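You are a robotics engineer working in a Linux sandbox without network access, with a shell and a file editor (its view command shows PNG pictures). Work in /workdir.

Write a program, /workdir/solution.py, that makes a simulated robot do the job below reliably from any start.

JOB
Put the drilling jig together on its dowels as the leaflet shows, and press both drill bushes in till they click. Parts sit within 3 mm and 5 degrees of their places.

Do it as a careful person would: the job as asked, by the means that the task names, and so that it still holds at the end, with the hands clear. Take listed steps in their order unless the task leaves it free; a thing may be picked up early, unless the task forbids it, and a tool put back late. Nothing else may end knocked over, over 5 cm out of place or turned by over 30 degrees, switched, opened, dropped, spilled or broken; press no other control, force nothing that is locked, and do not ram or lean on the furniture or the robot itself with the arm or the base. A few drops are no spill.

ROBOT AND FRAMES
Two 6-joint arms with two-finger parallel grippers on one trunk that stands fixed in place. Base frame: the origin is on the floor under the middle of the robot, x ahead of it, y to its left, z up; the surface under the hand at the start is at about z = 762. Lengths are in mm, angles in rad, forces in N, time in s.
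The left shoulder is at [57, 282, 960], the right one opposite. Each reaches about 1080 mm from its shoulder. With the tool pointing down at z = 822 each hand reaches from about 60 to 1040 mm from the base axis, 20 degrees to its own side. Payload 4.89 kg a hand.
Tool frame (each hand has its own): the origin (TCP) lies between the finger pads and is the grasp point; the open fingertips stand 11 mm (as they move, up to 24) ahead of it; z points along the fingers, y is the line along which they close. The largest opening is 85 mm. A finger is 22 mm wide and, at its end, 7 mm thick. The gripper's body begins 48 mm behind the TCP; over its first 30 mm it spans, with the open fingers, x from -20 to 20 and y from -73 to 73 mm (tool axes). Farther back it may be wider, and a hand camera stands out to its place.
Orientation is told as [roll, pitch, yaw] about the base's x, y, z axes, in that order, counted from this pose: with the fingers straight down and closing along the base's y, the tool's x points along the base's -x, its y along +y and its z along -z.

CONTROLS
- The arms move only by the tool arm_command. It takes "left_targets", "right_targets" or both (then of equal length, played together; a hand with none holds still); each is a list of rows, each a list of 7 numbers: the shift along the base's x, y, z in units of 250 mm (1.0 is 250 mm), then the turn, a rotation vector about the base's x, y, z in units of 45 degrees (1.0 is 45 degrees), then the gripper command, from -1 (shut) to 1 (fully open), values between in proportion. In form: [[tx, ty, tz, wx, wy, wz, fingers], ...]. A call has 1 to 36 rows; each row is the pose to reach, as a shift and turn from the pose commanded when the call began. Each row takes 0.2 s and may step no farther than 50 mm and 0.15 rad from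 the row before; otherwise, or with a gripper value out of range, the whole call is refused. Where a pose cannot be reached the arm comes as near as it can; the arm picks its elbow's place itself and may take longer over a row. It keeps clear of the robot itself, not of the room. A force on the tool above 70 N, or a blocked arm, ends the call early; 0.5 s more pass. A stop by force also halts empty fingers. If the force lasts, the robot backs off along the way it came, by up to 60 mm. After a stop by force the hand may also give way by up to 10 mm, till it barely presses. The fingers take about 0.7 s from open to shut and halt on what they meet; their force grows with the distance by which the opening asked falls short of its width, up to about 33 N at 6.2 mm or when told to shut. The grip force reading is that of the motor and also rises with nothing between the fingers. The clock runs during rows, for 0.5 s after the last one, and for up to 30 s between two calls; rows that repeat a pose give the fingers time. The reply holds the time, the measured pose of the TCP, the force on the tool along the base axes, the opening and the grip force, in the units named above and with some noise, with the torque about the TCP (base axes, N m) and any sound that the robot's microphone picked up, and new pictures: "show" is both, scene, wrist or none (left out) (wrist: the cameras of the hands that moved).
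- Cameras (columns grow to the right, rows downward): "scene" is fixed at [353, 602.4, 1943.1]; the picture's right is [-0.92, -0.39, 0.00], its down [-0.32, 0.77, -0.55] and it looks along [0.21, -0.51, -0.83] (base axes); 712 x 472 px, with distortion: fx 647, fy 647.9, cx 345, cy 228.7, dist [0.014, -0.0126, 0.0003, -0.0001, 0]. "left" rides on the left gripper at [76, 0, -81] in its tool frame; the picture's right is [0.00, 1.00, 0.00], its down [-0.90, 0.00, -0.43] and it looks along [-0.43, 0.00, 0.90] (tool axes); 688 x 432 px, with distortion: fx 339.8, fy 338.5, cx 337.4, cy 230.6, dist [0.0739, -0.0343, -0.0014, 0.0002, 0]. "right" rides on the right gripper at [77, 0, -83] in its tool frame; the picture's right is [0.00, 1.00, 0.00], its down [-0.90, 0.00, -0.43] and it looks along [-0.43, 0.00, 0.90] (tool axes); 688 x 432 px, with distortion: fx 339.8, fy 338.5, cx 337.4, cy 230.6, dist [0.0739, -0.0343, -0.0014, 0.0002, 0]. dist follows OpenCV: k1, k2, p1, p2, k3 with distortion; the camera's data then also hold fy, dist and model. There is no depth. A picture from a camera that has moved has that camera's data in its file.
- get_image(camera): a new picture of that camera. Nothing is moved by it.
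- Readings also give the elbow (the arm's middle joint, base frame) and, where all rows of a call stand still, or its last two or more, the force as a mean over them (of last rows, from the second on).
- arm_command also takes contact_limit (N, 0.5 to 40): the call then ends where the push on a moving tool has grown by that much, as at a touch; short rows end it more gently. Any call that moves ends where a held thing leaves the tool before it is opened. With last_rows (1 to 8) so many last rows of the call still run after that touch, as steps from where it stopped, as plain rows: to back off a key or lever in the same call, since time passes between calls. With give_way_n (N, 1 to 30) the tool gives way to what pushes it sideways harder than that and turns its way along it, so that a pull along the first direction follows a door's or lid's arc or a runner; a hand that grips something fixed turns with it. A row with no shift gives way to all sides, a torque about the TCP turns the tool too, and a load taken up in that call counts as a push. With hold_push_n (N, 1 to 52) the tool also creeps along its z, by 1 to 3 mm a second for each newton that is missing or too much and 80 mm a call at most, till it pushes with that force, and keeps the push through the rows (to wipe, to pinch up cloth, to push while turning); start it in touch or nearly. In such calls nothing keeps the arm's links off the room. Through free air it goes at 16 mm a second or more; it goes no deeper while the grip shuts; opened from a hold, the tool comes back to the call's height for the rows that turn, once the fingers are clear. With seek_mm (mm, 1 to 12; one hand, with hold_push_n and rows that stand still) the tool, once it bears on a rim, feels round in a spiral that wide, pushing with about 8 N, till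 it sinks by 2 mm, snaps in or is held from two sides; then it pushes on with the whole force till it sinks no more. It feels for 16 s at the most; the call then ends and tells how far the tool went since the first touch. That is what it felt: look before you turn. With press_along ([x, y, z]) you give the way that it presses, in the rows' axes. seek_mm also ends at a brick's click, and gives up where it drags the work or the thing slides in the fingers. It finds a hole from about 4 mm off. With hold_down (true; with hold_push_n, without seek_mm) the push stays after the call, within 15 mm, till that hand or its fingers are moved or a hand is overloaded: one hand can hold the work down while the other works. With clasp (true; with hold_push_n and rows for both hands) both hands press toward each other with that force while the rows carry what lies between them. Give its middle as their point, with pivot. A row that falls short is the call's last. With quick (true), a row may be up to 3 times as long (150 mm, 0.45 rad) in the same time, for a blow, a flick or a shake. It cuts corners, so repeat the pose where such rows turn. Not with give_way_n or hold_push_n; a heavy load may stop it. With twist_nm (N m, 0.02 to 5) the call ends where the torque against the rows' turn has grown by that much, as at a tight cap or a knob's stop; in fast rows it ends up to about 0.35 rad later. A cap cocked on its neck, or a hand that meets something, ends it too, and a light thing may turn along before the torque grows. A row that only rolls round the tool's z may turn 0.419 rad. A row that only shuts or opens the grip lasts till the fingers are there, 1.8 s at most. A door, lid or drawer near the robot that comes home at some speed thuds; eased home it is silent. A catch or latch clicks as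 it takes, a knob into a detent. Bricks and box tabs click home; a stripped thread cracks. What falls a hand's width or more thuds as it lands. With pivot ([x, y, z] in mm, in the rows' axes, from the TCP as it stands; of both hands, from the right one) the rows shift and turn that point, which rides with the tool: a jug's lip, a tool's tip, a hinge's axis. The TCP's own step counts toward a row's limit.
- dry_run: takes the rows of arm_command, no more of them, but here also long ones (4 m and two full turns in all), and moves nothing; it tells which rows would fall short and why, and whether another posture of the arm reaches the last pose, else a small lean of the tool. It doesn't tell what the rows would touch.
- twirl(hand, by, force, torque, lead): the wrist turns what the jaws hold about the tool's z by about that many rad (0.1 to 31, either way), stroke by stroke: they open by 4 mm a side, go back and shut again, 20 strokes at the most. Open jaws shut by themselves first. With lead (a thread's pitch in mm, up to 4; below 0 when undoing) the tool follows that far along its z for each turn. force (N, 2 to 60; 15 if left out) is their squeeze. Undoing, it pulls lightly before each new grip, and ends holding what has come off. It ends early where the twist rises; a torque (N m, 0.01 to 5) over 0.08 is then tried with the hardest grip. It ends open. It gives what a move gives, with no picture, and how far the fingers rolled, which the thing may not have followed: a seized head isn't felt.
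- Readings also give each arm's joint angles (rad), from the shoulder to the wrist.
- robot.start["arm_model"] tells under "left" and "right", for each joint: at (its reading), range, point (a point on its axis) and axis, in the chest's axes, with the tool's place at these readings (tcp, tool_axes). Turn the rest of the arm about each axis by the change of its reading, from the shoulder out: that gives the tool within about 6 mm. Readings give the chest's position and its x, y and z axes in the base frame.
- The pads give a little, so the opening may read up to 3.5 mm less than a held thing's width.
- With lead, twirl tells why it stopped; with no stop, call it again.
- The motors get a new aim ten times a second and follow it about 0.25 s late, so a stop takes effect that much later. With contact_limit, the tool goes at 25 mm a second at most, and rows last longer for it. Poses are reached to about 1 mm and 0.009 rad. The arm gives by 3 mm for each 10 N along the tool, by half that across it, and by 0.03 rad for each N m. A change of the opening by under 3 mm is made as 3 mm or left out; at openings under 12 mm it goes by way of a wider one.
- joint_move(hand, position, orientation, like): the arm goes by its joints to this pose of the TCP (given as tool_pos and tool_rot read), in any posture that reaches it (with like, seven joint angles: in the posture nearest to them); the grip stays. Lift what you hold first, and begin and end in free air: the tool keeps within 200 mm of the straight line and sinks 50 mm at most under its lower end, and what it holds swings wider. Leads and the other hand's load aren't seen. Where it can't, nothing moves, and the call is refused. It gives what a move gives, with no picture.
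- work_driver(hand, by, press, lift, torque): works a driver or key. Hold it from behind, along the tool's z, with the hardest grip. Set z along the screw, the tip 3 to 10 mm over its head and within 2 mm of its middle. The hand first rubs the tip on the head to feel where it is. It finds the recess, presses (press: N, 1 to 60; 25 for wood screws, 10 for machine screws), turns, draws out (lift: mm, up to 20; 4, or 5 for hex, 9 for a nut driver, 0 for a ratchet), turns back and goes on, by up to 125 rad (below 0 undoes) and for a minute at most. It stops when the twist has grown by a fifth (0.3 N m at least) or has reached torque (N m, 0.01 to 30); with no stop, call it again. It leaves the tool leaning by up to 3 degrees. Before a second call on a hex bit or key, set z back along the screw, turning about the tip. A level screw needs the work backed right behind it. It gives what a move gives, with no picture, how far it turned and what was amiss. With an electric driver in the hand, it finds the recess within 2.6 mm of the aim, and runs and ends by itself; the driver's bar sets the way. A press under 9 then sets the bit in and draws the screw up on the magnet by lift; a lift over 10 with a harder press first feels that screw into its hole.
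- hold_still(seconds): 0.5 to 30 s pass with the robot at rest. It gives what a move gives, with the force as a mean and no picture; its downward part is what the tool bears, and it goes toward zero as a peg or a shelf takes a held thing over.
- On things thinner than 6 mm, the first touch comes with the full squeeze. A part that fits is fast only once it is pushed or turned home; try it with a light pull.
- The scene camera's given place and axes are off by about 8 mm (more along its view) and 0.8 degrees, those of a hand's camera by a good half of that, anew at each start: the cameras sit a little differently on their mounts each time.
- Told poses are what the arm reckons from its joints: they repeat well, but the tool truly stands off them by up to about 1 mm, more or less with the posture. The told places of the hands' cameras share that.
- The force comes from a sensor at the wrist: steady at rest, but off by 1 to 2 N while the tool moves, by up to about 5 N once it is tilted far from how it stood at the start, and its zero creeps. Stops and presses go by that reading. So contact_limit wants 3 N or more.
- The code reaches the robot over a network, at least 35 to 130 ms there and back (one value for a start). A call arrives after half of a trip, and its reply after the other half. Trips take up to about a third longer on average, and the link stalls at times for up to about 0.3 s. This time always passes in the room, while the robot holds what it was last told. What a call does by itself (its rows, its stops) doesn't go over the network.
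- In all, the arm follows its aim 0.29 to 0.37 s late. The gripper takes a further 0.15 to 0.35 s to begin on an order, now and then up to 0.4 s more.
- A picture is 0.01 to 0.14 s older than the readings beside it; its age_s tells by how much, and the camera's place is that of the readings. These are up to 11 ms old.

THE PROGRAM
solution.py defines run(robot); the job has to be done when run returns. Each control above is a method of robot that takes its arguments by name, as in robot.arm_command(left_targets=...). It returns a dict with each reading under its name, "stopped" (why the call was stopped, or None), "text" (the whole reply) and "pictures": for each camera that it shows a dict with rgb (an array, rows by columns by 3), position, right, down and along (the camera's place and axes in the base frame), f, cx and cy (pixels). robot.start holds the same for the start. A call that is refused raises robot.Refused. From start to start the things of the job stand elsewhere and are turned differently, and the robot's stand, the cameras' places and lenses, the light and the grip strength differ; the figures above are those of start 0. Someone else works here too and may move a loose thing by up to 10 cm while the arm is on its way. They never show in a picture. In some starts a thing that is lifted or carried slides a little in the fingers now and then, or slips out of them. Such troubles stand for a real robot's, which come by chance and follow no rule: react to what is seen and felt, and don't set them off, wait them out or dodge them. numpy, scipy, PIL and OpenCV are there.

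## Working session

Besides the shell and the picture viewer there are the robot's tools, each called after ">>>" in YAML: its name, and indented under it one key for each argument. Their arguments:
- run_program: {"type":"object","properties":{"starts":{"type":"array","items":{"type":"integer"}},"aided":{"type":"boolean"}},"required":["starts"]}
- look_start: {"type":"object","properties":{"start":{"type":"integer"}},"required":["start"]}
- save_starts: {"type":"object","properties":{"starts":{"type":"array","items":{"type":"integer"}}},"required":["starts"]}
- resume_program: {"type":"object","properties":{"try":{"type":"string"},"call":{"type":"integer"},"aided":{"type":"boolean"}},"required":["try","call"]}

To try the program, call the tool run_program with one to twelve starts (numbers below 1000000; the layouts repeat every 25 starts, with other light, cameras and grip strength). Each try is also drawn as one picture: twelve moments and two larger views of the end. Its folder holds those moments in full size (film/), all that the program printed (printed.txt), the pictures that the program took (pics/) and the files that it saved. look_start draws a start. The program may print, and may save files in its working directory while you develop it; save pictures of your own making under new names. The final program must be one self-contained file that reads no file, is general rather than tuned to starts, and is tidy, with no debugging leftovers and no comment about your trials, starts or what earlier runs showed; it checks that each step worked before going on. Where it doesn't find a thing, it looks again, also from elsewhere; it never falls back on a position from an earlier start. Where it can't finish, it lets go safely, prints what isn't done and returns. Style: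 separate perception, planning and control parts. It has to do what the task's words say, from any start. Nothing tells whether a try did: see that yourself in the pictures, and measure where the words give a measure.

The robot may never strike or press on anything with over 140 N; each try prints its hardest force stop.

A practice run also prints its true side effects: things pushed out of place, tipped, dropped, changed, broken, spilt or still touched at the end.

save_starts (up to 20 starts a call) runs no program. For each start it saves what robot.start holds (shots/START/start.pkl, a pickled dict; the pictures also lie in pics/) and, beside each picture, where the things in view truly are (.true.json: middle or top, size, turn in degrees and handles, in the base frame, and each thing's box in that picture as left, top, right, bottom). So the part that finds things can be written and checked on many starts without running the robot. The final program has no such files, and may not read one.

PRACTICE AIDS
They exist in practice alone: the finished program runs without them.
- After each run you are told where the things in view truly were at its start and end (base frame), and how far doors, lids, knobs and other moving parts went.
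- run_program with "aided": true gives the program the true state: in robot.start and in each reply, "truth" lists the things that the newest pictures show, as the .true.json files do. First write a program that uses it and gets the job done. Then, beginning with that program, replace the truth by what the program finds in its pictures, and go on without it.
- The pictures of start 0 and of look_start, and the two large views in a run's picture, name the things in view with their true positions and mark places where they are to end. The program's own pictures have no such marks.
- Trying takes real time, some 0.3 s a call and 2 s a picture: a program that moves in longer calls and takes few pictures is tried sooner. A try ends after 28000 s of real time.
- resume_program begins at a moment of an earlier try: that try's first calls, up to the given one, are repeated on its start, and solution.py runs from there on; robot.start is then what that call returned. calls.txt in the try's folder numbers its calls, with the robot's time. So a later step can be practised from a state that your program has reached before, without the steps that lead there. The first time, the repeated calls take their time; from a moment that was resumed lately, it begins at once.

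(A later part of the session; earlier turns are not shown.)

```bash
cd /workdir; cat dev/p22_calib.py dev/p24_board.py dev/p26_find.py
```

```text
# ======================================================================================
# Perception: the base, and how the cameras sit on the hands
# ======================================================================================


def dark_spots(view):
    """The middles of small dark spots on bright ground."""
    grey = view.rgb.mean(2)
    ground = cv2.morphologyEx(grey, cv2.MORPH_CLOSE, np.ones((33, 33), np.uint8))
    _, labels, stats, middles = cv2.connectedComponentsWithStats((grey < 0.7 * ground).astype(np.uint8))
    width, height, area = stats[:, 2:].T
    bright = sample(ground, middles[None])[0] > 0.65 * np.percentile(grey, 98)
    return middles[(area > 15) & (area < 900) & (area > 0.55 * width * height) & bright
                   & (np.maximum(width, height) < 2.5 * np.minimum(width, height))]


def find_base(view, level):
    """The base's pose, from the pattern of its holes in one picture; None if it doesn't show."""
    pixels = dark_spots(view)
    if len(pixels) < 4:
        return None
    spots = view.on_level(pixels, level) @ [1, 1j, 0]
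    holes = HOLES @ [1, 1j, 0]
    guesses = {}
    for (a, b), (i, j) in itertools.product(itertools.combinations(range(len(holes)), 2),
                                            itertools.permutations(range(len(spots)), 2)):
        factor = (spots[j] - spots[i]) / (holes[b] - holes[a])
        if 0.75 < abs(factor) < 1.3:
            origin = spots[i] - factor * holes[a]
            apart = np.abs((origin + factor * holes)[:, None] - spots)
            pairs = tuple(np.where(apart.min(1) < 4, apart.argmin(1), -1))
            if sum(k >= 0 for k in pairs) >= 4:
                middle = view.eye + (np.array([origin.real, origin.imag, level]) - view.eye) / abs(factor)
                guesses[pairs] = pose(middle, turn(Z * np.angle(factor)))
    fits = [fit_shape([view], BASE, Belief(guess, (9, 9, 9, 0.03, 0.03, 0.05))) for guess in guesses.values()]
    best = max(fits, key=lambda fit: fit.support, default=None)
    return best.place if best and best.support > 0.55 else None


def calibrate(views, bases, mount):
    """How the camera and the gripper truly sit in the told tool frame, and the base's pose.

    bases holds the base's pose as each view shows it with the camera at the told mount.
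    """
    seen = [inverse(view.place) @ base for view, base in zip(views, bases)]
    base, gripper = pose(bases[0][:3, 3], turn(Z * turn_of(bases[0][:3, :3])[2])), np.eye(4)
    arm_error = np.array([0.3, 0.3, 0.3, 0.0012, 0.0012, 0.0012])
    gripper_error = np.array([0.6, 0.6, 0.4, 0.002, 0.002, 0.002])
    scale = np.array([1, 1, 1, 0.005, 0.005, 0.005])

    def disagreement(x):
        return np.concatenate([offset(nudged(base, x[6:]), view.tool @ nudged(mount, x[:6]) @ t) / scale
                               for view, t in zip(views, seen)] + [x[:6] / scale / 30, x[9:11] / 0.002])

    x = least_squares(disagreement, np.zeros(12), x_scale=np.tile(scale, 2)).x
    mount, base = nudged(mount, x[:6]), nudged(base, x[6:])
    for reach in (8, 4, 2):
        of_base, of_fingers = [], []
        for view, t in zip(views, seen):
            view.set_mount(mount)
            of_base.append(match_shape(view, BASE, view.place @ t, 2))
            edges = finger_edges(view.gap)
            of_fingers.append(match_edges(view, view.tool @ gripper, edges[:, :3], edges[:, 3:6], edges[:, 12], reach))

        def errors(x):
            camera, fingers = nudged(mount, x[:6]), nudged(gripper, x[12:18])
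            rows = [x[9:11] / 0.002, offset(np.eye(4), fingers) / gripper_error]
            for view, slip, on_base, on_fingers in zip(views, x[18:].reshape(-1, 6), of_base, of_fingers):
                in_camera = inverse(nudged(view.tool, slip) @ camera) @ nudged(base, x[6:12])
                rows += [softened(on_base.errors(in_camera), 0.5) * on_base.strength, slip / arm_error,
                         softened(on_fingers.errors(inverse(camera) @ fingers), reach / 4) * on_fingers.strength]
            return np.concatenate(rows)

        x = least_squares(errors, np.zeros(18 + 6 * len(views)), x_scale=np.tile(scale, 3 + len(views)), max_nfev=12).x
        mount, base, gripper = nudged(mount, x[:6]), nudged(base, x[6:12]), nudged(gripper, x[12:18])
    return mount, gripper, base


def softened(errors, tolerance):
    """Errors whose squares grow only slowly beyond the tolerance."""
    return np.sign(errors) * tolerance * np.sqrt(np.log1p((errors / tolerance) ** 2))




def find_board(views):
    """The rough pose of the jig's frame, from the green of the board under it; None if too little shows."""
    level, cell = BENCH_HEIGHT - BENCH_LEVEL + BOARD_LEVEL, 8
    points = np.stack(np.broadcast_arrays(np.arange(200, 1300, cell)[:, None], np.arange(-700, 700, cell), level), -1)
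    green = np.zeros(points.shape[:2], bool)
    for view in views:
        pixels = view.project(points)
        r, g, b = np.moveaxis(sample(cv2.blur(view.rgb, (3, 3)), pixels), -1, 0)
        green |= view.within(pixels) & (g > 0.97 * r) & (g > 1.15 * b) & (g * g > 1.3 * r * b) & (g > 25)
    green = cv2.morphologyEx(green.astype(np.uint8), cv2.MORPH_OPEN, np.ones((3, 3), np.uint8))
    _, labels = cv2.connectedComponents(cv2.dilate(green, np.ones((9, 9), np.uint8)))
    areas = np.bincount(labels[green > 0], minlength=1) * cell**2
    if areas.max() < 25000:
        return None
    spots = points[(labels == areas.argmax()) & (green > 0), :2].astype(np.float32)
    middle, (width, length), angle = cv2.minAreaRect(spots)
    axes = turn(Z * rad((angle + 90 * (width > length) + 90) % 180 - 90))
    return pose(np.r_[middle, BENCH_HEIGHT - BENCH_LEVEL] - axes @ (ON_BOARD[0].place[:3, 3] * X), axes)


# ======================================================================================
# Perception: finding the parts
# ======================================================================================


@dataclass
class Sighting:
    place: np.ndarray
    merit: float  # 0 to 1: how well edges and colour bear it out


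def colour_cast(views):
    """The colour that the green board has in a camera's pictures."""
    grid = np.array(list(itertools.product(range(-105, 180, 10), range(-300, 300, 10), [BOARD_LEVEL + 1])))
    colours = np.vstack([view.colours[view.index(view.project(grid[view.shows(grid, ON_BOARD)]))] for view in views])
    return np.median(colours[colours[:, 0] < np.median(colours[:, 0]) + 0.1], axis=0)


def likeness(view, kind, index):
    """How much the picture's pixels look like the kind, from 0 to 1."""
    return 1 / (1 + (((view.colours[index] - np.float32(kind.colour)) / np.float32(kind.variance)) ** 2).sum(-1) ** 2 / 4)


def colour_votes(view, kind, places):
    """For each pose, how many points inside the part have its colour, and how many are in view."""
    in_camera = np.float32(inverse(view.place) @ places)
    index = view.index(view.pixels_of(carry_all(in_camera, np.float32(kind.core))))
    shown = view.open_view[index]
    return (likeness(view, kind, index) * shown).sum(1), shown.sum(1)


def edge_votes(view, kind, places, count=45):
    """For each pose, how many points on the part's edges lie on edges of the picture, and how many are in view."""
    in_camera = np.float32(inverse(view.place) @ places)
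    axes, middle = in_camera[:, :3, :3].transpose(0, 2, 1), in_camera[:, None, :3, 3]
    rows = np.float32(kind.shape.edges[::len(kind.shape.edges) // count | 1])
    points, tangents = rows[:, :3] @ axes + middle, rows[:, 3:6] @ axes
    eyes = -(middle @ in_camera[:, :3, :3])[:, 0]
    facing = np.any([eyes @ n.T > (n * rows[:, :3]).sum(1) for n in (rows[:, 6:9], rows[:, 9:12])], axis=0)
    if kind.round:
        for block in kind.shape.blocks:
            heights = block.place[2, 3] + np.linspace(-0.8, 0.8, int(block.half[2] / 2.5))[:, None] * block.half[2]
            core = middle + heights * axes[:, 2:]
            aside = unit(np.cross(axes[:, 2:], core)) * block.half[0]
            points = np.concatenate([points, core + aside, core - aside], axis=1)
        added = points.shape[1] - len(rows)
        tangents = np.concatenate([tangents, axes[:, 2:].repeat(added, 1)], axis=1)
        facing = np.concatenate([facing, np.ones((len(places), added), bool)], axis=1)
    way = tangents[..., :2] * points[..., 2:] - points[..., :2] * tangents[..., 2:]
    direction = np.rint(np.arctan2(way[..., 1], way[..., 0]) * 8 / np.pi).astype(np.intp) % 8
    index = view.index(view.pixels_of(points))
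    shown = facing & view.open_view[index]
    return (view.edge_maps[(direction, *index)] * shown).sum(1), shown.sum(1)


def share(votes, views, kind, places, doubt):
    """The share of votes over all views; doubt is so many votes against, for poses that hardly show."""
    yes, count = np.zeros((2, len(places)))
    for view in views:
        near = view.within(view.project(places[:, :3, 3]), -20)
        if near.any():
            found = votes(view, kind, places[near])
            yes[near] += found[0]
            count[near] += found[1]
    return yes / (count + doubt)


def likely_spots(views, kind, terrain, known_edges, middle, reach):
    """Spots of a grid where the pictures have the kind's colour, and edges near by that no known thing explains."""
    spacing = 2.5 if kind.round else 4.0
    low, high = np.maximum(middle[:2] - reach, SEARCHED[0]), np.minimum(middle[:2] + reach, SEARCHED[1])
    spots = np.stack(np.meshgrid(*(np.arange(a, b, spacing) for a, b in zip(low, high)), [0.0]), -1).reshape(-1, 3)
    spots[:, 2] = terrain.height(spots)
    spots = spots[np.min([block.distance(spots + 7 * Z) for block in ROUND_BOARD], axis=0) > 10]
    yes, count = np.zeros((2, len(spots)))
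    for view in views:
        scale = view.focal[0] / (view.eye[2] - BOARD_LEVEL)

        def widened(image, radius):
            return cv2.dilate(image, np.ones((int(radius * scale) * 2 + 1,) * 2, np.uint8))

        explained = np.uint8(~view.open_view)
        explained[view.index(view.project(known_edges))] = 1
        strange = cv2.blur(view.edge_maps.max(0) * (1 - widened(explained, 4.5)), (7, 7))
        colour = likeness(view, kind, ...)
        index = view.index(view.project(spots + 7 * Z))
        yes += view.open_view[index] * (widened(strange, 6 if kind.round else 20)[index] > 0.25) * widened(colour, 2.5)[index]
        count += view.open_view[index]
    return spots[yes > np.maximum(0.6 * count, 0.5)]


def resting_places(kind, terrain, spots):
    """The poses in which the kind can rest with its middle over the spots: flat, or leaning on what is next to it."""
    angles, radii = np.linspace(0, 2 * np.pi, 24, endpoint=False), np.arange(1.0, kind.radius, 2)
    ways = np.column_stack([np.cos(angles), np.sin(angles), 0 * angles])
    rises = terrain.height(spots[:, None, None] + radii[:, None, None] * ways) - spots[:, 2:, None]
    nearest = (rises > 3).any(2).argmax(1)
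    rises = rises[np.arange(len(spots)), nearest]
    away = -unit((rises > 3) @ ways)[:, None]
    step = np.where(rises > 3, rises, np.inf).min(1)[:, None]
    apart = np.where(np.isfinite(step), radii[nearest, None], np.inf)
    places = []
    for rest in kind.rests:
        standing = kind.round and abs(rest[2, 2]) > 0.99
        span = np.pi if kind.reversible else 2 * np.pi
        yaws = [0] if standing else np.linspace(0, span, int(span * max(kind.radius, 16) / 5), endpoint=False)
        axes = np.array([turn(Z * yaw) @ rest for yaw in yaws])
        lift = -(kind.skin @ rest[2]).min()
        extent = (np.abs(away[:, 0] @ axes) @ np.abs(kind.skin).max(0)).T
        leaning = (apart < extent - 3) & (kind is not BUSH)
        angle = foot = np.zeros(leaning.shape)
        for _ in range(5):
            foot = (np.where(leaning, apart, 0) - lift * np.sin(angle)) / np.cos(angle)
            angle = np.where(leaning, np.arcsin(np.clip(step / np.maximum(foot + extent, 1), 0, 0.85)), 0)
        tipped = Rotation.from_rotvec((np.cross(Z, away) * angle[..., None]).reshape(-1, 3)).as_matrix()
        found = np.tile(np.eye(4), (*angle.shape, 1, 1))
        found[..., :3, :3] = tipped.reshape(*angle.shape, 3, 3) @ axes
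        found[..., :3, 3] = spots[:, None]
        found[..., 2, 3] += np.where(leaning, step, 0) - foot * np.sin(angle) + lift * np.cos(angle)
        places.append(found[(angle < 1) & (foot > -4)])
    return np.concatenate(places)


def sighting(views, kind, place, others, spread=3.0):
    """Refines a pose in which the part is thought to rest, and tells how well the pictures bear it out."""
    views = [view for view in views if view.shows(carry(place, kind.core), others).mean() > 0.25]
    if not views:
        return Sighting(place, 0.0)
    yaw = spread / max(kind.radius, 20)
    fit = fit_shape(views, kind.shape, Belief(place, (spread, spread, 0.5, 0.01, 0.01, yaw)), others=others)
    if len(views) > 1:
        free = fit_shape(views, kind.shape, Belief(place, (spread, spread, 3, 0.15, 0.15, yaw)), others=others)
        fit = free if free.support > fit.support + 0.02 else fit
    colour = share(colour_votes, views, kind, fit.place[None], 1)[0]
    return Sighting(fit.place, fit.support * fit.count / (fit.count + 10) * min(1, colour / 0.7))


def find_part(views, bench, part, middle=np.zeros(3), reach=1000.0):
    """Sightings of the part within reach of a point, the best first."""
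    kind, terrain, others = part.kind, bench.terrain(part), bench.blocks(part)
    spots = likely_spots(views, kind, terrain, bench.edge_points(part), middle, reach)
    if not len(spots):
        return []
    places = resting_places(kind, terrain, spots)
    colour = share(colour_votes, views, kind, places, 2); DBG.append((spots,len(places)))
    best = np.flatnonzero(colour > 0.6 * colour.max(initial=0))
    score = colour[best] * share(functools.partial(edge_votes, count=14), views, kind, places[best], 8)
    best = best[np.argsort(-score)[:8000]]
    places, score = places[best], colour[best] * share(edge_votes, views, kind, places[best], 25)
    sightings = []
    while len(sightings) < 9 and score.max(initial=0) > 0.08:
        place = places[score.argmax()]
        sightings.append(sighting(views, kind, place, others))
        apart = np.linalg.norm(places[:, :3, 3] - place[:3, 3], axis=1)
        alike = (places[:, :3, 2] @ place[:3, 2] > 0.7) if kind is BUSH else True
        score[(apart < max(kind.radius / 3, 9)) & alike] = 0
        score[apart < kind.radius] *= 0.85
    return sorted(sightings, key=lambda seen: -seen.merit)
```

```bash
cd /workdir; cat dev/p30_kin.py dev/p32_room.py dev/p40_arm.py dev/xlib.py dev/e5.py
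```

```text
# ======================================================================================
# Planning: the arms' reach, the room to move in, and ways through it
# ======================================================================================


class Kinematics:
    """One arm's joints and links. The right arm is reckoned as it is, the left as its mirror image."""

    def __init__(self, start, side):
        model = start["arm_model"][side]
        points, axes = np.array(model["point"]), np.array(model["axis"])
        self.mirror = np.array([1.0, 1.0 if side == "right" else -1.0, 1.0])
        self.root = points[0] + start["chest position"]
        across = axes[1]

        def length(a, b):
            return np.linalg.norm(np.cross(b - a, across))

        self.upper, self.fore = length(points[1], points[3]), length(points[3], points[4])
        self.aside = abs((points[5] - points[0]) @ across)
        self.wrist = abs((points[6] - points[5]) @ axes[5])
        self.hand = abs((model["tcp"] - points[5]) @ axes[6])
        self.origin = np.eye(4)  # the work frame's pose, as this arm reckons it

    @property
    def shoulder(self):
        return carry(inverse(self.origin), self.root)

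    def parked(self, other=False):
        """The pose in which this hand, or the other one, waits out of the way."""
        place = self.root + np.array([390, -50, 110]) * self.mirror
        return inverse(self.origin) @ pose(place * (1, -1 if other else 1, 1), DOWN)

    def joints(self, tools):
        """The elbow-up joint angles for tool poses (n, 4, 4); NaN where out of reach."""
        tools = self.origin @ np.reshape(tools, (-1, 4, 4))
        x_axis, z_axis = tools[:, :3, 0] * self.mirror, tools[:, :3, 2] * self.mirror
        wrist = (tools[:, :3, 3] - self.root) * self.mirror - self.hand * z_axis
        with np.errstate(invalid="ignore"):
            pan = np.arctan2(wrist[:, 1], wrist[:, 0]) - np.arcsin(self.aside / np.hypot(*wrist[:, :2].T))
            ahead = np.column_stack([np.cos(pan), np.sin(pan), 0 * pan])
            across = np.cross(Z, ahead)
            swing = np.arccos(np.clip((z_axis * across).sum(1), -1, 1))
            pitch = np.arctan2(-(z_axis * ahead).sum(1), -z_axis[:, 2])
            link = ahead * np.cos(pitch)[:, None] - Z * np.sin(pitch)[:, None]
            roll = np.arctan2((np.cross(-link, x_axis) * z_axis).sum(1), -(link * x_axis).sum(1))
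            end = wrist - self.wrist * link
            out, up = (end * ahead).sum(1), end[:, 2]
            elbow = np.arccos((out**2 + up**2 - self.upper**2 - self.fore**2) / (2 * self.upper * self.fore))
        lift = np.arctan2(out, up) - np.arctan2(self.fore * np.sin(elbow), self.upper + self.fore * np.cos(elbow))
        return np.column_stack([pan, lift, elbow, lift + elbow - pitch, swing, roll])

    def chain(self, joints):
        """The tool poses and the points (n, 4, 3) of elbow, forearm's end and the two wrist joints."""
        pan, lift, elbow, bend, swing, roll = (q[:, None] for q in np.reshape(joints, (-1, 6)).T)
        ahead = X * np.cos(pan) + Y * np.sin(pan)
        across = np.cross(Z, ahead)
        pitch = lift + elbow - bend
        link = ahead * np.cos(pitch) - Z * np.sin(pitch)
        z_axis = across * np.cos(swing) - (ahead * np.sin(pitch) + Z * np.cos(pitch)) * np.sin(swing)
        x_axis = -link * np.cos(roll) - np.cross(z_axis, link) * np.sin(roll)
        knee = self.upper * (ahead * np.sin(lift) + Z * np.cos(lift))
        end = knee + self.fore * (ahead * np.sin(lift + elbow) + Z * np.cos(lift + elbow))
        first = end + self.aside * across
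        second = first + self.wrist * link
        points = np.stack([knee, end, first, second], axis=1) * self.mirror + self.root
        x_axis, z_axis = x_axis * self.mirror, z_axis * self.mirror
        tools = np.tile(np.eye(4), (len(points), 1, 1))
        tools[:, :3] = np.stack([x_axis, np.cross(z_axis, x_axis), z_axis, points[:, 3] + self.hand * z_axis], axis=2)
        back = inverse(self.origin)
        return back @ tools, carry(back, points)

    @staticmethod
    def slack(joints):
        """How far the joints are from a stop or a stretched or folded posture; below 0 where they can't go."""
        pan, lift, elbow, bend, swing, roll = np.moveaxis(joints, -1, 0)
        pitch = lift + elbow - bend
        room = [elbow - 0.22, 2.55 - elbow, rad(168) - np.abs(roll), rad(62) - np.abs(swing - np.pi / 2),
                pitch + rad(95), rad(62) - pitch, lift + 0.6, rad(100) - np.abs(pan)]
        return np.nan_to_num(np.min(room, axis=0), nan=-1.0)


class Terrain:
    """The heights of the things on the bench. Whatever is above them may rise freely."""

    LOW, CELLS, CELL = np.array([-640.0, -760.0]), np.array([880, 1216]), 1.25

    def __init__(self, blocks):
        heights = np.full(self.CELLS, BENCH_LEVEL, np.float32)
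        for block in blocks:
            reach = np.abs(block.place[:2, :3]) @ block.half
            first, last = self.cells(block.place[:2, 3] - reach), self.cells(block.place[:2, 3] + reach) + 1
            xs, ys = (self.LOW[i] + np.arange(first[i], last[i]) * self.CELL for i in (0, 1))
            patch = heights[first[0]:last[0], first[1]:last[1]]
            if not block.round and np.abs(block.place[:3, :3].diagonal()).min() > 0.99995:
                np.maximum(patch, block.place[2, 3] + block.half[2], out=patch)
            else:
                sky = np.stack(np.broadcast_arrays(xs[:, None], ys, 1000.0), -1)
                np.maximum(patch, 1000 - block.entry(sky, -Z), out=patch)
        self.maps = {0: heights}

    def cells(self, places):
        return np.clip((places - self.LOW) / self.CELL + 0.5, 0, self.CELLS - 1).astype(int)

    def height(self, points, margin=0.0):
        """The greatest height within the margin round each point."""
        count = int(round(margin / self.CELL))
        if count not in self.maps:
            form = cv2.MORPH_ELLIPSE if 1 < count < 10 else cv2.MORPH_RECT
            self.maps[count] = cv2.dilate(self.maps[0], cv2.getStructuringElement(form, (2 * count + 1,) * 2))
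        cells = self.cells(points[..., :2])
        return self.maps[count][cells[..., 0], cells[..., 1]]

    def room(self, places, points, margin):
        """For each pose, how high the points that it carries stay above the things."""
        where = carry_all(places, points)
        return (where[..., 2] - self.height(where, margin)).min(1)


@functools.cache
def hand_points(gap):
    """Points all over the fingers' ends, and all over the rest of the hand."""
    fingers = finger_blocks(gap)
    ends = np.vstack([block.skin(4.5) for block in fingers[:2]] + [block.skin(8) for block in fingers[2:4]])
    ends = ends[ends[:, 2] > tip_ahead(gap) - 33]
    corner = (np.abs(ends[:, 0]) > 10) & (ends[:, 2] > tip_ahead(gap) - 1)
    ends[corner, 0] *= 9.5 / 11
    ends[corner, 2] -= 1.5
    rest = [block.skin(15) for block in fingers[4:]] + [block.skin(20) for block in HAND_BODY]
    return ends, np.vstack(rest)


def hand_fits(terrain, tools, gap, spare=0.0):
    """Where the hand keeps clear of the things, with that much to spare."""
    ends, rest = hand_points(round(gap))
    fits = terrain.room(tools, ends, 1.2 + spare) > 0.8 + spare / 3
    fits[fits] = terrain.room(tools[fits], rest, 6 + spare) > 3 + spare
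    return fits


def arm_fits(terrain, kinematics, joints):
    """Where the joints are usable and the arm's links keep clear of the things and of the other arm."""
    fits = kinematics.slack(joints) > 0
    links = kinematics.chain(joints[fits])[1]
    points = np.concatenate([links[:, :-1] * share + links[:, 1:] * (1 - share) for share in (0, 0.33, 0.67)], axis=1)
    apart = np.linalg.norm((points - kinematics.parked(other=True)[:3, 3])[..., :2], axis=-1)
    fits[fits] = ((points[..., 2] - terrain.height(points, 60) > 65) & (apart > 260)).all(1)
    return fits


def straight_leg(a, b):
    step = offset(a, b)
    count = int(max(np.linalg.norm(step[:3]) / 12, np.linalg.norm(step[3:]) / 0.06)) + 2
    return np.array([blend(a, b, share) for share in np.linspace(0, 1, count)])


def plan_way(terrain, kinematics, start, end, gap, load=None):
    """Legs of tool poses from start to end that keep clear of the things; None if there are none.

    The hand draws back and up as far as needed, swings over by its joints and comes down again.
    load holds points of the carried thing, in the tool's frame.
    """
    def free(tools, spare):
        joints = kinematics.joints(tools)
        return (arm_fits(terrain, kinematics, joints).all() and np.abs(np.diff(joints, axis=0)).max() < 0.6
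                and hand_fits(terrain, tools, gap, spare).all()
                and (load is None or terrain.room(tools, load, 2 + spare).min() > spare))

    def exits(tool):
        home = unit((kinematics.shoulder - tool[:3, 3]) * (1, 1, 0))
        ways = [Z * up + back * length for back in (-X, home) for length, up in
                ((0, 0), (0, 30), (0, 60), (25, 60), (50, 20), (60, 110), (110, 40), (130, 150), (220, 80), (220, 260))]
        legs = [straight_leg(tool, shifted(tool, way)) for way in np.unique(ways, axis=0)]
        return [leg for leg in legs if free(leg[-1:].repeat(2, 0), 12) and free(leg[min(2, len(leg) - 1):].repeat(2, 0), 0)]

    def length(legs):
        return sum(np.linalg.norm(leg[-1, :3, 3] - leg[0, :3, 3]) for leg in legs)

    def swing(a, b):
        first, last = kinematics.joints([a, b])
        count = int(max(np.abs(last - first).max() / 0.08, np.linalg.norm(a[:3, 3] - b[:3, 3]) / 15)) + 2
        return kinematics.chain(np.linspace(first, last, count))[0]

    if kinematics.slack(kinematics.joints([start, end])).min() > 0:
        direct = swing(start, end)
        if free(direct, 12):
            return [direct]
    for out, back in sorted(itertools.product(exits(start), exits(end)), key=length)[:60]:
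        over = swing(out[-1], back[-1])
        if free(over, 12):
            return [leg for leg in (out, over, back[::-1]) if leg is over or length([leg]) > 1]
    return None


def plan_view(terrain, kinematics, mount, target, distance, yaw=0.0, lean=0.0):
    """A tool pose, near to the wished yaw and lean, from which the camera looks at the target; None if there's none."""
    outward = unit((target - kinematics.shoulder) * (1, 1, 0))
    sight = carry(mount, unit(np.array([0, -0.1, 1])) * distance)
    changes = sorted(itertools.product(range(0, 50, 8), (0, 15, -15, 35, -35, 60, -60)), key=lambda c: c[0] + abs(c[1]) / 2)
    axes = [turn(np.cross(outward, Z) * rad(tilt)) @ tool_axes(yaw + rad(twist), lean) for tilt, twist in changes]
    tools = np.array([pose(target - a @ sight, a) for a in axes])
    joints = kinematics.joints(tools)
    fits = arm_fits(terrain, kinematics, joints) & hand_fits(terrain, tools, OPEN, 20) & (kinematics.slack(joints) > 0.1)
    return tools[fits.argmax()] if fits.any() else None


# ======================================================================================
# Control: one arm
# ======================================================================================

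ROWS_PER_CALL, ROW_SHIFT, ROW_TURN = 36, 44.0, 0.135


def rows_along(leg):
    """Poses along a leg, evenly spaced and each within one row's step of the one before."""
    shifts = np.linalg.norm(np.diff(leg[:, :3, 3], axis=0), axis=1)
    turns = np.linalg.norm(turn_of(leg[1:, :3, :3] @ leg[:-1, :3, :3].transpose(0, 2, 1)), axis=1)
    along = np.r_[0, np.cumsum(np.maximum(shifts / ROW_SHIFT, turns / ROW_TURN) + 1e-9)]
    marks = np.interp(np.linspace(0, along[-1], int(along[-1]) + 2)[1:-1], along, np.arange(len(leg)))
    return [blend(leg[int(mark)], leg[int(mark) + 1], mark % 1) for mark in marks] + [leg[-1]]


class Arm:
    """Moves one hand. Its poses are those of the true gripper, in the work frame."""

    def __init__(self, robot, side):
        self.robot, self.side = robot, side
        self.kinematics = Kinematics(robot.start, side)
        self.reading = robot.start
        self.opening = OPEN
        self.gripper = np.eye(4)
        self.told_mount = inverse(self.pose) @ told_place(robot.start["pictures"][side])
        self.mount = self.told_mount

    def read(self, name):
        return np.array(self.reading[f"{self.side}_{name}"], float)

    def from_told(self, tool):
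        return inverse(self.kinematics.origin) @ tool @ self.gripper

    @property
    def pose(self):
        axes = Rotation.from_euler("xyz", self.read("tool_rot")).as_matrix() @ DOWN
        return self.from_told(pose(self.read("tool_pos"), axes))

    @property
    def gap(self):
        return float(self.read("finger_gap"))

    @property
    def force(self):
        return self.read("contact_force") @ self.kinematics.origin[:3, :3]

    def set_calibration(self, mount, gripper, base):
        """Takes the true places of camera and gripper, and moves the work frame onto the base."""
        self.gripper, self.mount = gripper, inverse(gripper) @ mount
        self.kinematics.origin = self.kinematics.origin @ pose(base[:3, 3], turn(Z * turn_of(base[:3, :3])[2]))

    def command(self, steps, **options):
        """Plays steps (shift and turn from where the call begins); returns why it stopped, or None."""
        axes, fingers = self.kinematics.origin[:3, :3], np.clip(2 * self.opening / OPEN - 1, -1, 1)
        rows = [np.r_[axes @ step[:3] / 250, axes @ step[3:] / (np.pi / 4), fingers].tolist() for step in steps]
        if "press_along" in options:
            options["press_along"] = (axes @ options["press_along"]).tolist()
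        self.reading = self.robot.arm_command(**{f"{self.side}_targets": rows}, **options)
        return self.reading["stopped"]

    def play(self, legs, **options):
        """Moves along legs of poses that begin where the hand is; returns why it stopped, or None."""
        rows = [self.pose]
        for leg in legs:
            rows += rows_along(leg) + [leg[-1]]
        rows = np.array(rows) @ inverse(self.gripper)
        for first in range(0, len(rows) - 1, ROWS_PER_CALL):
            begin = rows[first]
            stopped = self.command([np.r_[row[:3, 3] - begin[:3, 3], turn_of(row[:3, :3] @ begin[:3, :3].T)]
                                    for row in rows[first + 1:first + 1 + ROWS_PER_CALL]], **options)
            if stopped:
                return stopped
        return None

    def follow(self, *targets, **options):
        """Moves through the poses on straight ways; returns why it stopped, or None."""
        return self.play([straight_leg(a, b) for a, b in zip((self.pose, *targets), targets)], **options)

    def shift(self, way, pace=ROW_SHIFT, **options):
        """Moves the commanded pose along a straight way, pace mm a row; returns why it stopped, or None."""
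        count = min(int(np.linalg.norm(way) / pace) + 1, ROWS_PER_CALL)
        return self.command([np.r_[np.array(way) * (k + 1) / count, 0, 0, 0] for k in range(count)], **options)

    def stand(self, rows, **options):
        return self.command([np.zeros(6)] * rows, **options)

    def set_opening(self, opening):
        self.opening = opening
        self.stand(2)

    def picture(self):
        return self.robot.get_image(camera=self.side)["pictures"][self.side], self.gap

    def view_of(self, picture, gap):
        return View(picture, self.mount, self.from_told(told_place(picture) @ inverse(self.told_mount)), gap)

    def look(self):
        return self.view_of(*self.picture())


import pickle,time
np.set_printoptions(precision=2,suppress=True,linewidth=170)
LOG=open('log.txt','w')
def log(*a): print(*a,file=LOG); LOG.flush()
SAVED=[]
def keep(tag,view,**kw): SAVED.append(dict(tag=tag,rgb=(view.rgb*256).astype(np.uint16),focal=view.focal,centre=view.centre,lens=view.lens,tool=view.tool,place=view.place,gap=view.gap,**kw))
def dump(): pickle.dump(SAVED,open('views.pkl','wb'))
def run(robot):
  try:
    L,R=Arm(robot,'left'),Arm(robot,'right')
    rough=find_board([View(p,told_place(p)) for p in robot.start['pictures'].values()])
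    for a in (L,R): a.kinematics.origin=rough
    terrain=Terrain(ON_BOARD+ROUND_BOARD+[box_between((-250,-420,-36),(200,400,40))])
    def go(a,T):
        t=time.process_time(); legs=plan_way(terrain,a.kinematics,a.pose,T,a.opening)
        r=a.play(legs); log('go',len(legs),round(time.process_time()-t,2),r,a.reading['time_s'],offset(T,a.pose)*[1,1,1,57,57,57])
    def visit(a,target,d,yaw=0,lean=0,gap=85):
        a.opening=gap
        go(a,plan_view(terrain,a.kinematics,a.mount,np.array(target,float),d,rad(yaw),rad(lean))); a.stand(1); return a.picture()
    go(R,R.kinematics.parked())
    for a,sg in ((L,1),(R,-1)):
        pics=[visit(a,(0,20,0),215),visit(a,(0,50,0),185,gap=42),visit(a,(0,40,0),220,sg*80),visit(a,(0,30,0),210,-sg*60,-20,60)]
        views=[a.view_of(*p) for p in pics]; bases=[find_base(v,0) for v in views]
        log([b is not None for b in bases]); views,bases=zip(*[(v,b) for v,b in zip(views,bases) if b is not None])
        t=time.process_time(); a.set_calibration(*calibrate(views,bases,a.mount)); log('cal',time.process_time()-t,a.kinematics.origin[:3,3],a.gripper[:3,3])
        for p in pics: keep('cal',a.view_of(*p),side=a.side,origin=a.kinematics.origin)
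        for tg,d,yaw in (((100,sg*60,-20),300,0),((95,sg*260,-20),300,-sg*15),((-90,sg*260,-20),300,sg*15),((-110,sg*60,-20),300,0)):
            keep('survey',a.view_of(*visit(a,tg,d,yaw)),side=a.side,origin=a.kinematics.origin)
        if a is L: go(a,a.kinematics.parked())
  finally: dump()
```

```bash
cd /workdir; cat tmp/lib.py tmp/t8.py tmp/t9.py tmp/t10.py tmp/fake.py tmp/list.py; cat dev/e4.py
```

```text
import glob,pickle,sys,time
for _f in sorted(glob.glob('/workdir/dev/p[0-8]*.py')): exec(compile(open(_f).read(),_f,'exec'))
np.set_printoptions(precision=3,suppress=True,linewidth=170)
def draw(view,items,k=2,crop=None,gamma=.75):
    im=(255*np.clip(view.rgb[:,:,::-1]/255.,0,1)**gamma).astype(np.uint8)
    im=cv2.resize(im,None,fx=k,fy=k,interpolation=cv2.INTER_CUBIC)
    for it in items:
        sh,pl=it[:2]; col=it[2] if len(it)>2 else (0,255,0)
        P=carry(pl,sh.seen_from(carry(inverse(pl),view.eye))[0]) if hasattr(sh,'edges') else carry(pl,sh)
        for u in view.project(P): cv2.circle(im,tuple(((u+.5)*k).astype(int)),1 if k>2 or col[2] else 0,col,-1)
    if crop is not None:
        c=(view.project(np.array(crop[0],float))*k).astype(int); r=crop[1]*k
        im=cv2.copyMakeBorder(im,2000,2000,2000,2000,0); c+=2000
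        im=im[c[1]-r:c[1]+r,c[0]-r:c[0]+r]
    return np.ascontiguousarray(im[::-1,::-1])
def grid(ims,n,path='/workdir/tmp/a.png'):
    ims=list(ims)
    while len(ims)%n: ims.append(ims[0]*0)
    cv2.imwrite(path,np.vstack([np.hstack(ims[i:i+n]) for i in range(0,len(ims),n)]))
def old_views(run,file,calrun):
    out=[]
    for s in pickle.load(open(f'/workdir/runs/{run}/{file}','rb')):
        if isinstance(s,tuple):
            pic=s[0]; side='right' if len(out)<11 else 'left'; gap=85.2
        else: pic,side,gap=s['pic'],s['side'],s['gap']
        m,G,b,M=pickle.load(open(f'/workdir/tmp/mount_{calrun}_{side}.pkl','rb'))
        v=View(pic,inverse(G)@m,told_place(pic)@inverse(M)@G,gap); v.base=b; out.append(v)
    return out
def ortho(v,z,xr,yr,k=4,step=10):
    xs=np.arange(xr[1],xr[0],-1/k); ys=np.arange(yr[1],yr[0],-1/k)
    P=np.stack(np.broadcast_arrays(xs[:,None],ys[None],z),-1)
    im=sample(v.rgb,v.project(carry(v.base,P)))
    im=np.ascontiguousarray((255*(im[:,:,::-1]/255.)**.75).astype(np.uint8))
    for x in range(-400,400,step):
        for y in range(-500,500,step):
            cv2.circle(im,(int((yr[1]-y)*k),int((xr[1]-x)*k)),2 if x%50==0 and y%50==0 else 1,(255,0,0) if x%50==0 and y%50==0 else (0,0,0),-1)
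    return im
def load_views(run):
    out=[]
    for s in pickle.load(open(f'/workdir/runs/{run}/views.pkl','rb')):
        v=View.__new__(View); v.__dict__.update(s); v.rgb=s['rgb'].astype(np.float32)/(256 if s['rgb'].dtype==np.uint16 else 1); v.size=np.array(v.rgb.shape[1::-1]); v.eye=v.place[:3,3]
        v.fingers=[] if v.gap is None else [b.moved(v.tool) for b in finger_blocks(v.gap)]; out.append(v)
    return out
import json
def start_of(s): return pickle.load(open(f'/workdir/shots/{s%25}/start.pkl','rb'))
def truth_of(s):
    seen={}
    for c in ('scene','left','right'):
        for x in json.load(open(f'/workdir/shots/{s%25}/pics/000_{c}.true.json'))['things']: seen[(x['name'],tuple(x['centre']))]=x
    dw=np.array([x['centre'] for x in seen.values() if 'dowel' in x['name']])
    return np.array([dw[:,0].max(),dw[:,1].max()-280,798]),list(seen.values())
KINDS={k.name:k for k in (PAD,DOWEL,FENCE,GUIDE,STOP,BRIDGE,BUSH)}; KINDS['long dowel']=DOWEL
def true_pose(x,o):
    k=KINDS[x['name']]; c=np.array(x['centre'])-o; yaw=rad(x['yaw']); t=x['tilt']
    if k is BRIDGE: yaw+=np.pi/2
    R=turn(Z*yaw)
    if k.round: R=R@turn(Y*rad(t))
    elif t==90: R=R@ON_SIDE
    elif t:
        n=unit((c-np.clip(c,(-115,-310,-99),(185,310,99))))
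        R=turn(np.cross(Z,n)*rad(t))@R
    return k,pose(c,R)
def true_parts(s):
    o,L=truth_of(s); return [true_pose(x,o)+(x['tilt'],) for x in L if x['name'] in KINDS]
DS=[50,51,53,54,55,57,60,63,65,69,72,73]
def survey_views(s):
    V=load_views(f'007_start{s}')
    for k in (0,8):
        for v in V[k:k+8]: v.cast=(0,0)
        c=colour_cast(V[k:k+4])
        for v in V[k:k+8]: v.cast=c; v.__dict__.pop('colours',None)
    return V
def pose_err(k,a,b):
    if k.round:
        d=a[:3,2]@b[:3,2]; ang=np.degrees(np.arccos(np.clip(abs(d) if k.reversible else d,-1,1)))
    else: ang=min(np.degrees(np.linalg.norm(offset(a@S,b)[3:])) for S in k.symmetries)
    return np.linalg.norm(a[:3,3]-b[:3,3]),ang
exec(open('/workdir/tmp/lib.py').read())
DBG=[]; ims=[]
for s in [int(a) for a in sys.argv[1:]] or DS:
    V=survey_views(s); V=V[4:8]+V[12:]; P=true_parts(s); print(s)
    B=Bench()
    for p,sl in zip(B.parts[8:],RACK_SLOTS): p.place=pose(sl)
    im=np.zeros((700,1060,3),np.uint8)
    for v in V:
        v.base=np.eye(4); xs=np.arange(310,-390,-1.); ys=np.arange(530,-530,-1.); Q=np.stack(np.broadcast_arrays(xs[:,None],ys[None],-17),-1); u=v.project(Q); ok=v.open_view[v.index(u)]
        im[ok]=sample(v.rgb,u)[ok][:,::-1]
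    for k,parts in itertools.groupby(B.parts[:8],lambda p:p.kind):
        parts=list(parts); n=len(parts)
        t=time.time(); S=find_part(V,B,parts[0]); out=[]; acc=[]
        for x in S:
            e=min(pose_err(k,x.place,p) for k2,p,_ in P if k2 is k)
            dup=any(np.linalg.norm(x.place[:3,3]-a[:3,3])<k.radius*.8 for a in acc)
            if not dup: acc.append(x.place)
            if len(acc)<=n+1 and (not dup or k is BUSH and e[1]>30): out.append(f"{'~' if dup else ''}{x.merit:.2f}({e[0]:.1f},{e[1]:.0f})"+(str(x.place[:3,3].round()) if e[0]>20 and x.merit>.33 else ''))
        for a,p in zip(acc,parts): p.place=a
        print(f'   {k.name:12s} {time.time()-t:.1f}s {len(DBG[-1][0])} {DBG[-1][1]}',*out)
        if k in (PAD,BUSH):
            for q in DBG[-1][0]: im[int(310-q[0]),int(530-q[1])]=(255,0,0) if k is PAD else (0,0,255)
    ims.append(im)
grid(ims[:4],2)
exec(open('/workdir/tmp/lib.py').read())
DBG=[]; ims=[]
for s,k,c in ((50,BUSH,(75,-338,-26)),(55,BUSH,(138,-326,-26)),(57,BUSH,(-127,-5,-26)),(60,BUSH,(76,-351,-26)),(65,BUSH,(-70,-275,-11)),(54,GUIDE,(163,249,-9))):
    V=survey_views(s); V=V[4:8]+V[12:]; B=Bench(); part=next(p for p in B.parts if p.kind is k); c=np.array(c,float)
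    S=find_part(V,B,part,c,30); print(s,len(DBG[-1][0]),[(round(x.merit,2),(x.place[:3,3]-c).round(1),x.place[:3,2].round(1)) for x in S[:3]])
    W=[v for v in V if v.open_view[v.index(v.project(c))]][:4]
    row=[cv2.resize(draw(v,[(k.shape,S[0].place)] if S else [],6 if k is BUSH else 2,(c,28 if k is BUSH else 110)),(336,336)) for v in W]
    ims+=row+[row[0]*0]*(4-len(row))
grid(ims,4)
exec(open('/workdir/tmp/lib.py').read())
ims=[]
pts=np.vstack([carry(b.place,box_edges(2*b.half,4)[:,:3]) for b in ON_BOARD+ROUND_BOARD[:3]])
V=survey_views(54)
for k in (3,4,5,13): ims.append(draw(V[k],[(pts,np.eye(4),(0,255,255))],1.45,gamma=.8))
V=survey_views(63)
for k in (5,14): ims.append(draw(V[k],[(pts,np.eye(4),(0,255,255))],1.45,gamma=.8))
grid(ims,2)
# kinematic stand-in for the robot: checks row limits, blank pictures
class Refused(Exception): pass
class Fake:
    Refused=Refused
    def __init__(s,n):
        s.start=start_of(n); s.r=dict(s.start); s.t=0
        s.T={k:pose(s.start[k+'_tool_pos'],Rotation.from_euler('xyz',s.start[k+'_tool_rot']).as_matrix()@DOWN) for k in ('left','right')}
        s.M={k:inverse(s.T[k])@told_place(s.start['pictures'][k]) for k in s.T}
    def arm_command(s,left_targets=None,right_targets=None,**o):
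        k='left' if left_targets else 'right'; rows=np.array(left_targets or right_targets); assert len(rows)<=36
        last=T0=s.T[k]
        for r in rows:
            T=pose(T0[:3,3]+r[:3]*250,turn(r[3:6]*np.pi/4)@T0[:3,:3]); d=offset(last,T); last=T
            assert np.linalg.norm(d[:3])<50 and np.linalg.norm(d[3:])<.15,d
        s.T[k]=T; s.t+=.2*len(rows)+.5; s.r=dict(s.r)
        s.r.update({k+'_tool_pos':T[:3,3],k+'_tool_rot':Rotation.from_matrix(T[:3,:3]@DOWN).as_euler('xyz'),k+'_finger_gap':(r[6]+1)*42.5,'stopped':None,'time_s':s.t,'text':''}); return s.r
    def get_image(s,camera):
        p=dict(s.start['pictures'][camera]); C=s.T[camera]@s.M[camera]; p.update(position=C[:3,3],right=C[:3,0],down=C[:3,1],along=C[:3,2]); return {'pictures':{camera:p}}
import pickle, numpy as np, json
for s in range(25):
    seen={}
    for c in ('scene','left','right'):
        t=json.load(open(f'shots/{s}/pics/000_{c}.true.json'))
        for x in t['things']: seen[(x['name'],tuple(x['centre']))]=x
    dw=np.array([x['centre'] for x in seen.values() if 'dowel' in x['name']])
    o=np.array([dw[:,0].max(),dw[:,1].max()-280])
    L=[]
    for x in seen.values():
        if 'dowel' in x['name'] or 'bit' in x['name'] or 'board' in x['name']: continue
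        c=np.array(x['centre'])
        if x['name']=='jig base' and abs(c[:2]-o).max()<.5 and x['yaw']==-90: continue
        L.append(f"{x['name'].split()[-1]}({c[0]-o[0]:.0f},{c[1]-o[1]:.0f},{c[2]:.0f} y{x['yaw']:.0f}"+(f" T{x['tilt']}" if x['tilt'] else "")+")")
    print(s,o,' '.join(L))
PADS=drilled((60,34,20),[],3); DOW=dowel(); BUSH=bush()
def pick(arm,shape,P,yaw,width,tipz,offs=0):
    """top grasp; tipz: height of tips rel. part centre"""
    arm.opening=width+14
    T=pose(P[:3,3]+Z*(tipz+tip_ahead(width)),tool_axes(yaw))
    arm.follow([shifted(arm.pose,Z*max(0,900-arm.pose[2,3]))]); jpath(arm,shifted(T,Z*60)); 
    v=arm.look(); oth=[box_between((-70,181,-24),(15,295,-4)).moved(arm.base)] if shape is DOW else []
    f=fit_shape([v],shape,Belief(P,(1.5,1.5,.3,.003,.003,.03)),others=oth); keep('pre',v,part=f.place)
    log('pick fit',f.place[:3,3]-P[:3,3],f.support)
    P=f.place; T=pose(P[:3,3]+Z*(tipz+tip_ahead(width)),tool_axes(yaw))
    arm.follow([shifted(T,Z*25),T],contact_limit=10)
    arm.set_opening(SHUT)
    grasp=inverse(arm.pose)@P
    arm.shift(Z*75)
    return grasp
def inhand(arm,v,shape,grasp):
    g=grasp.copy(); g[1,3]=0
    f=fit_shape([v],shape,Belief(v.tool@g,(1,.15,1,.003,.02,.003),v.tool[:3,:3]))
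    new=inverse(v.tool)@f.place
    log('  inhand d',new[:3,3]-grasp[:3,3],np.degrees(turn_of(new[:3,:3]@grasp[:3,:3].T)),round(f.support,2),f.count)
    return new
def place(arm,shape,grasp,goal,entry,err=(0,0,0),mode='steps',force=20):
    G=arm.base@goal
    r=jpath(arm,shifted(G@inverse(grasp),Z*(entry+35))); r=r or arm.follow([shifted(G@inverse(grasp),Z*(entry+8))],settle=2)
    if r or arm.gap<3: st(arm,'LOST'); return None
    v=arm.look(); grasp=inhand(arm,v,shape,grasp)
    fb=fit_shape([v],BASE,Belief(arm.base,(.4,.4,.3,.001,.001,.002)),(3,2),others=shape.at(v.tool@grasp)+PLACED(arm))
    keep('hover',v,part=v.tool@grasp,base=fb.place)
    T=shifted(fb.place@goal@inverse(grasp),Z*entry+err)
    arm.follow([shifted(T,Z*7)])
    for h in (5.5,4,2.5,1.5):
        e=T[:3,3]+Z*h-arm.pose[:3,3]; arm.shift(e); log('   align left',T[:3,3]+Z*h-arm.pose[:3,3],np.degrees(offset(arm.pose,T)[3:]))
    def at(tag): log('  ',tag,'t',arm.reading['time_s'],'part',carry(inverse(fb.place),(arm.pose@grasp)[:3,3])-goal[:3,3],'F',arm.force,'M',arm.read('moment'),[l for l in arm.reading['text'].splitlines() if not l.startswith(('left_','right_','chest','time_s','left joints','right joints'))])
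    if mode=='steps':
        for k in range(16):
            arm.shift(-Z*2.2); at('step')
            if arm.force[2]>32: break
        arm.shift(Z*arm.force[2]*.25); at('back')
    elif mode=='seek':
        arm.shift(-Z*(entry+3),3,contact_limit=5); at('touch')
        arm.command([np.zeros(6)]*5,hold_push_n=force,seek_mm=3); at('seek'); arm.rest(); at('rest')
    elif mode=='limit':
        arm.shift(-Z*(entry+12),5,contact_limit=force); at('limit')
    elif mode=='push':
        arm.shift(-Z*(entry+3),3,contact_limit=5); at('touch')
        arm.command([np.zeros(6)]*12,hold_push_n=force); at('push'); arm.rest(); at('rest')
    return grasp
DONE=[]
def PLACED(arm): return [b for sh,g in DONE for b in sh.at(arm.base@g)]
def release(arm,width,shape,goal):
    arm.set_opening(width+8); arm.shift(Z*55); DONE.append((shape,goal))
    log('  truth',[(t['name'],np.array(t['centre'])-[715,-70,798],t['tilt']) for t in arm.reading['truth'] if np.linalg.norm(np.array(t['centre'])-carry(arm.base,goal[:3,3]))<15 and 'jig' not in t['name']])
def run(robot):
  try:
    L,R=Arm(robot,'left'),Arm(robot,'right'); o=np.array([715,-70,798.])
    park=lambda a: jpath(a,pose((450,480 if a is L else -480,1050),DOWN))
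    park(R); quick_cal(L,o); park(L); quick_cal(R,o)
    for d in [(0,0,-5)]+[(.3,0,0)]*3+[(-.3,0,0)]*3+[(0,.3,0)]*3+[(0,-.3,0)]*3+[(0,0,-2)]*3+[(0,0,2)]*2:
        p=R.pose[:3,3]; R.shift(np.array(d)); a=R.pose[:3,3]-p; log('small',d,a)
    g=pick(R,PADS,R.base@pose((-18,-280,-14),turn(Z*rad(142))),rad(-38),34,1.5)
    goal=pose(POCKETS[1],turn(Z*rad(90))); place(R,PADS,g,goal,10,err=np.array([.9,.9,0]),mode='seek',force=15); release(R,34,PADS,goal); keep('after',R.look())
    park(R)
    slots=[(x,y) for y in (196,238,280) for x in (0,-55)]
    for k,(h,s) in enumerate(zip(HOLES,slots)):
        log('DOWEL',k)
        g=pick(L,DOW,L.base@pose((*s,6)),0,10,8)
        goal=pose(h+Z*12); place(L,DOW,g,goal,18,err=np.array([(0,0,0),(0,0,0),(1,0,0),(0,1.8,0),(0,0,0),(-1.3,0,0)][k]),mode=['steps','limit','limit','seek','push','limit'][k],force=30); release(L,10,DOW,goal)
    keep('after',L.look())
  finally: dump()
```

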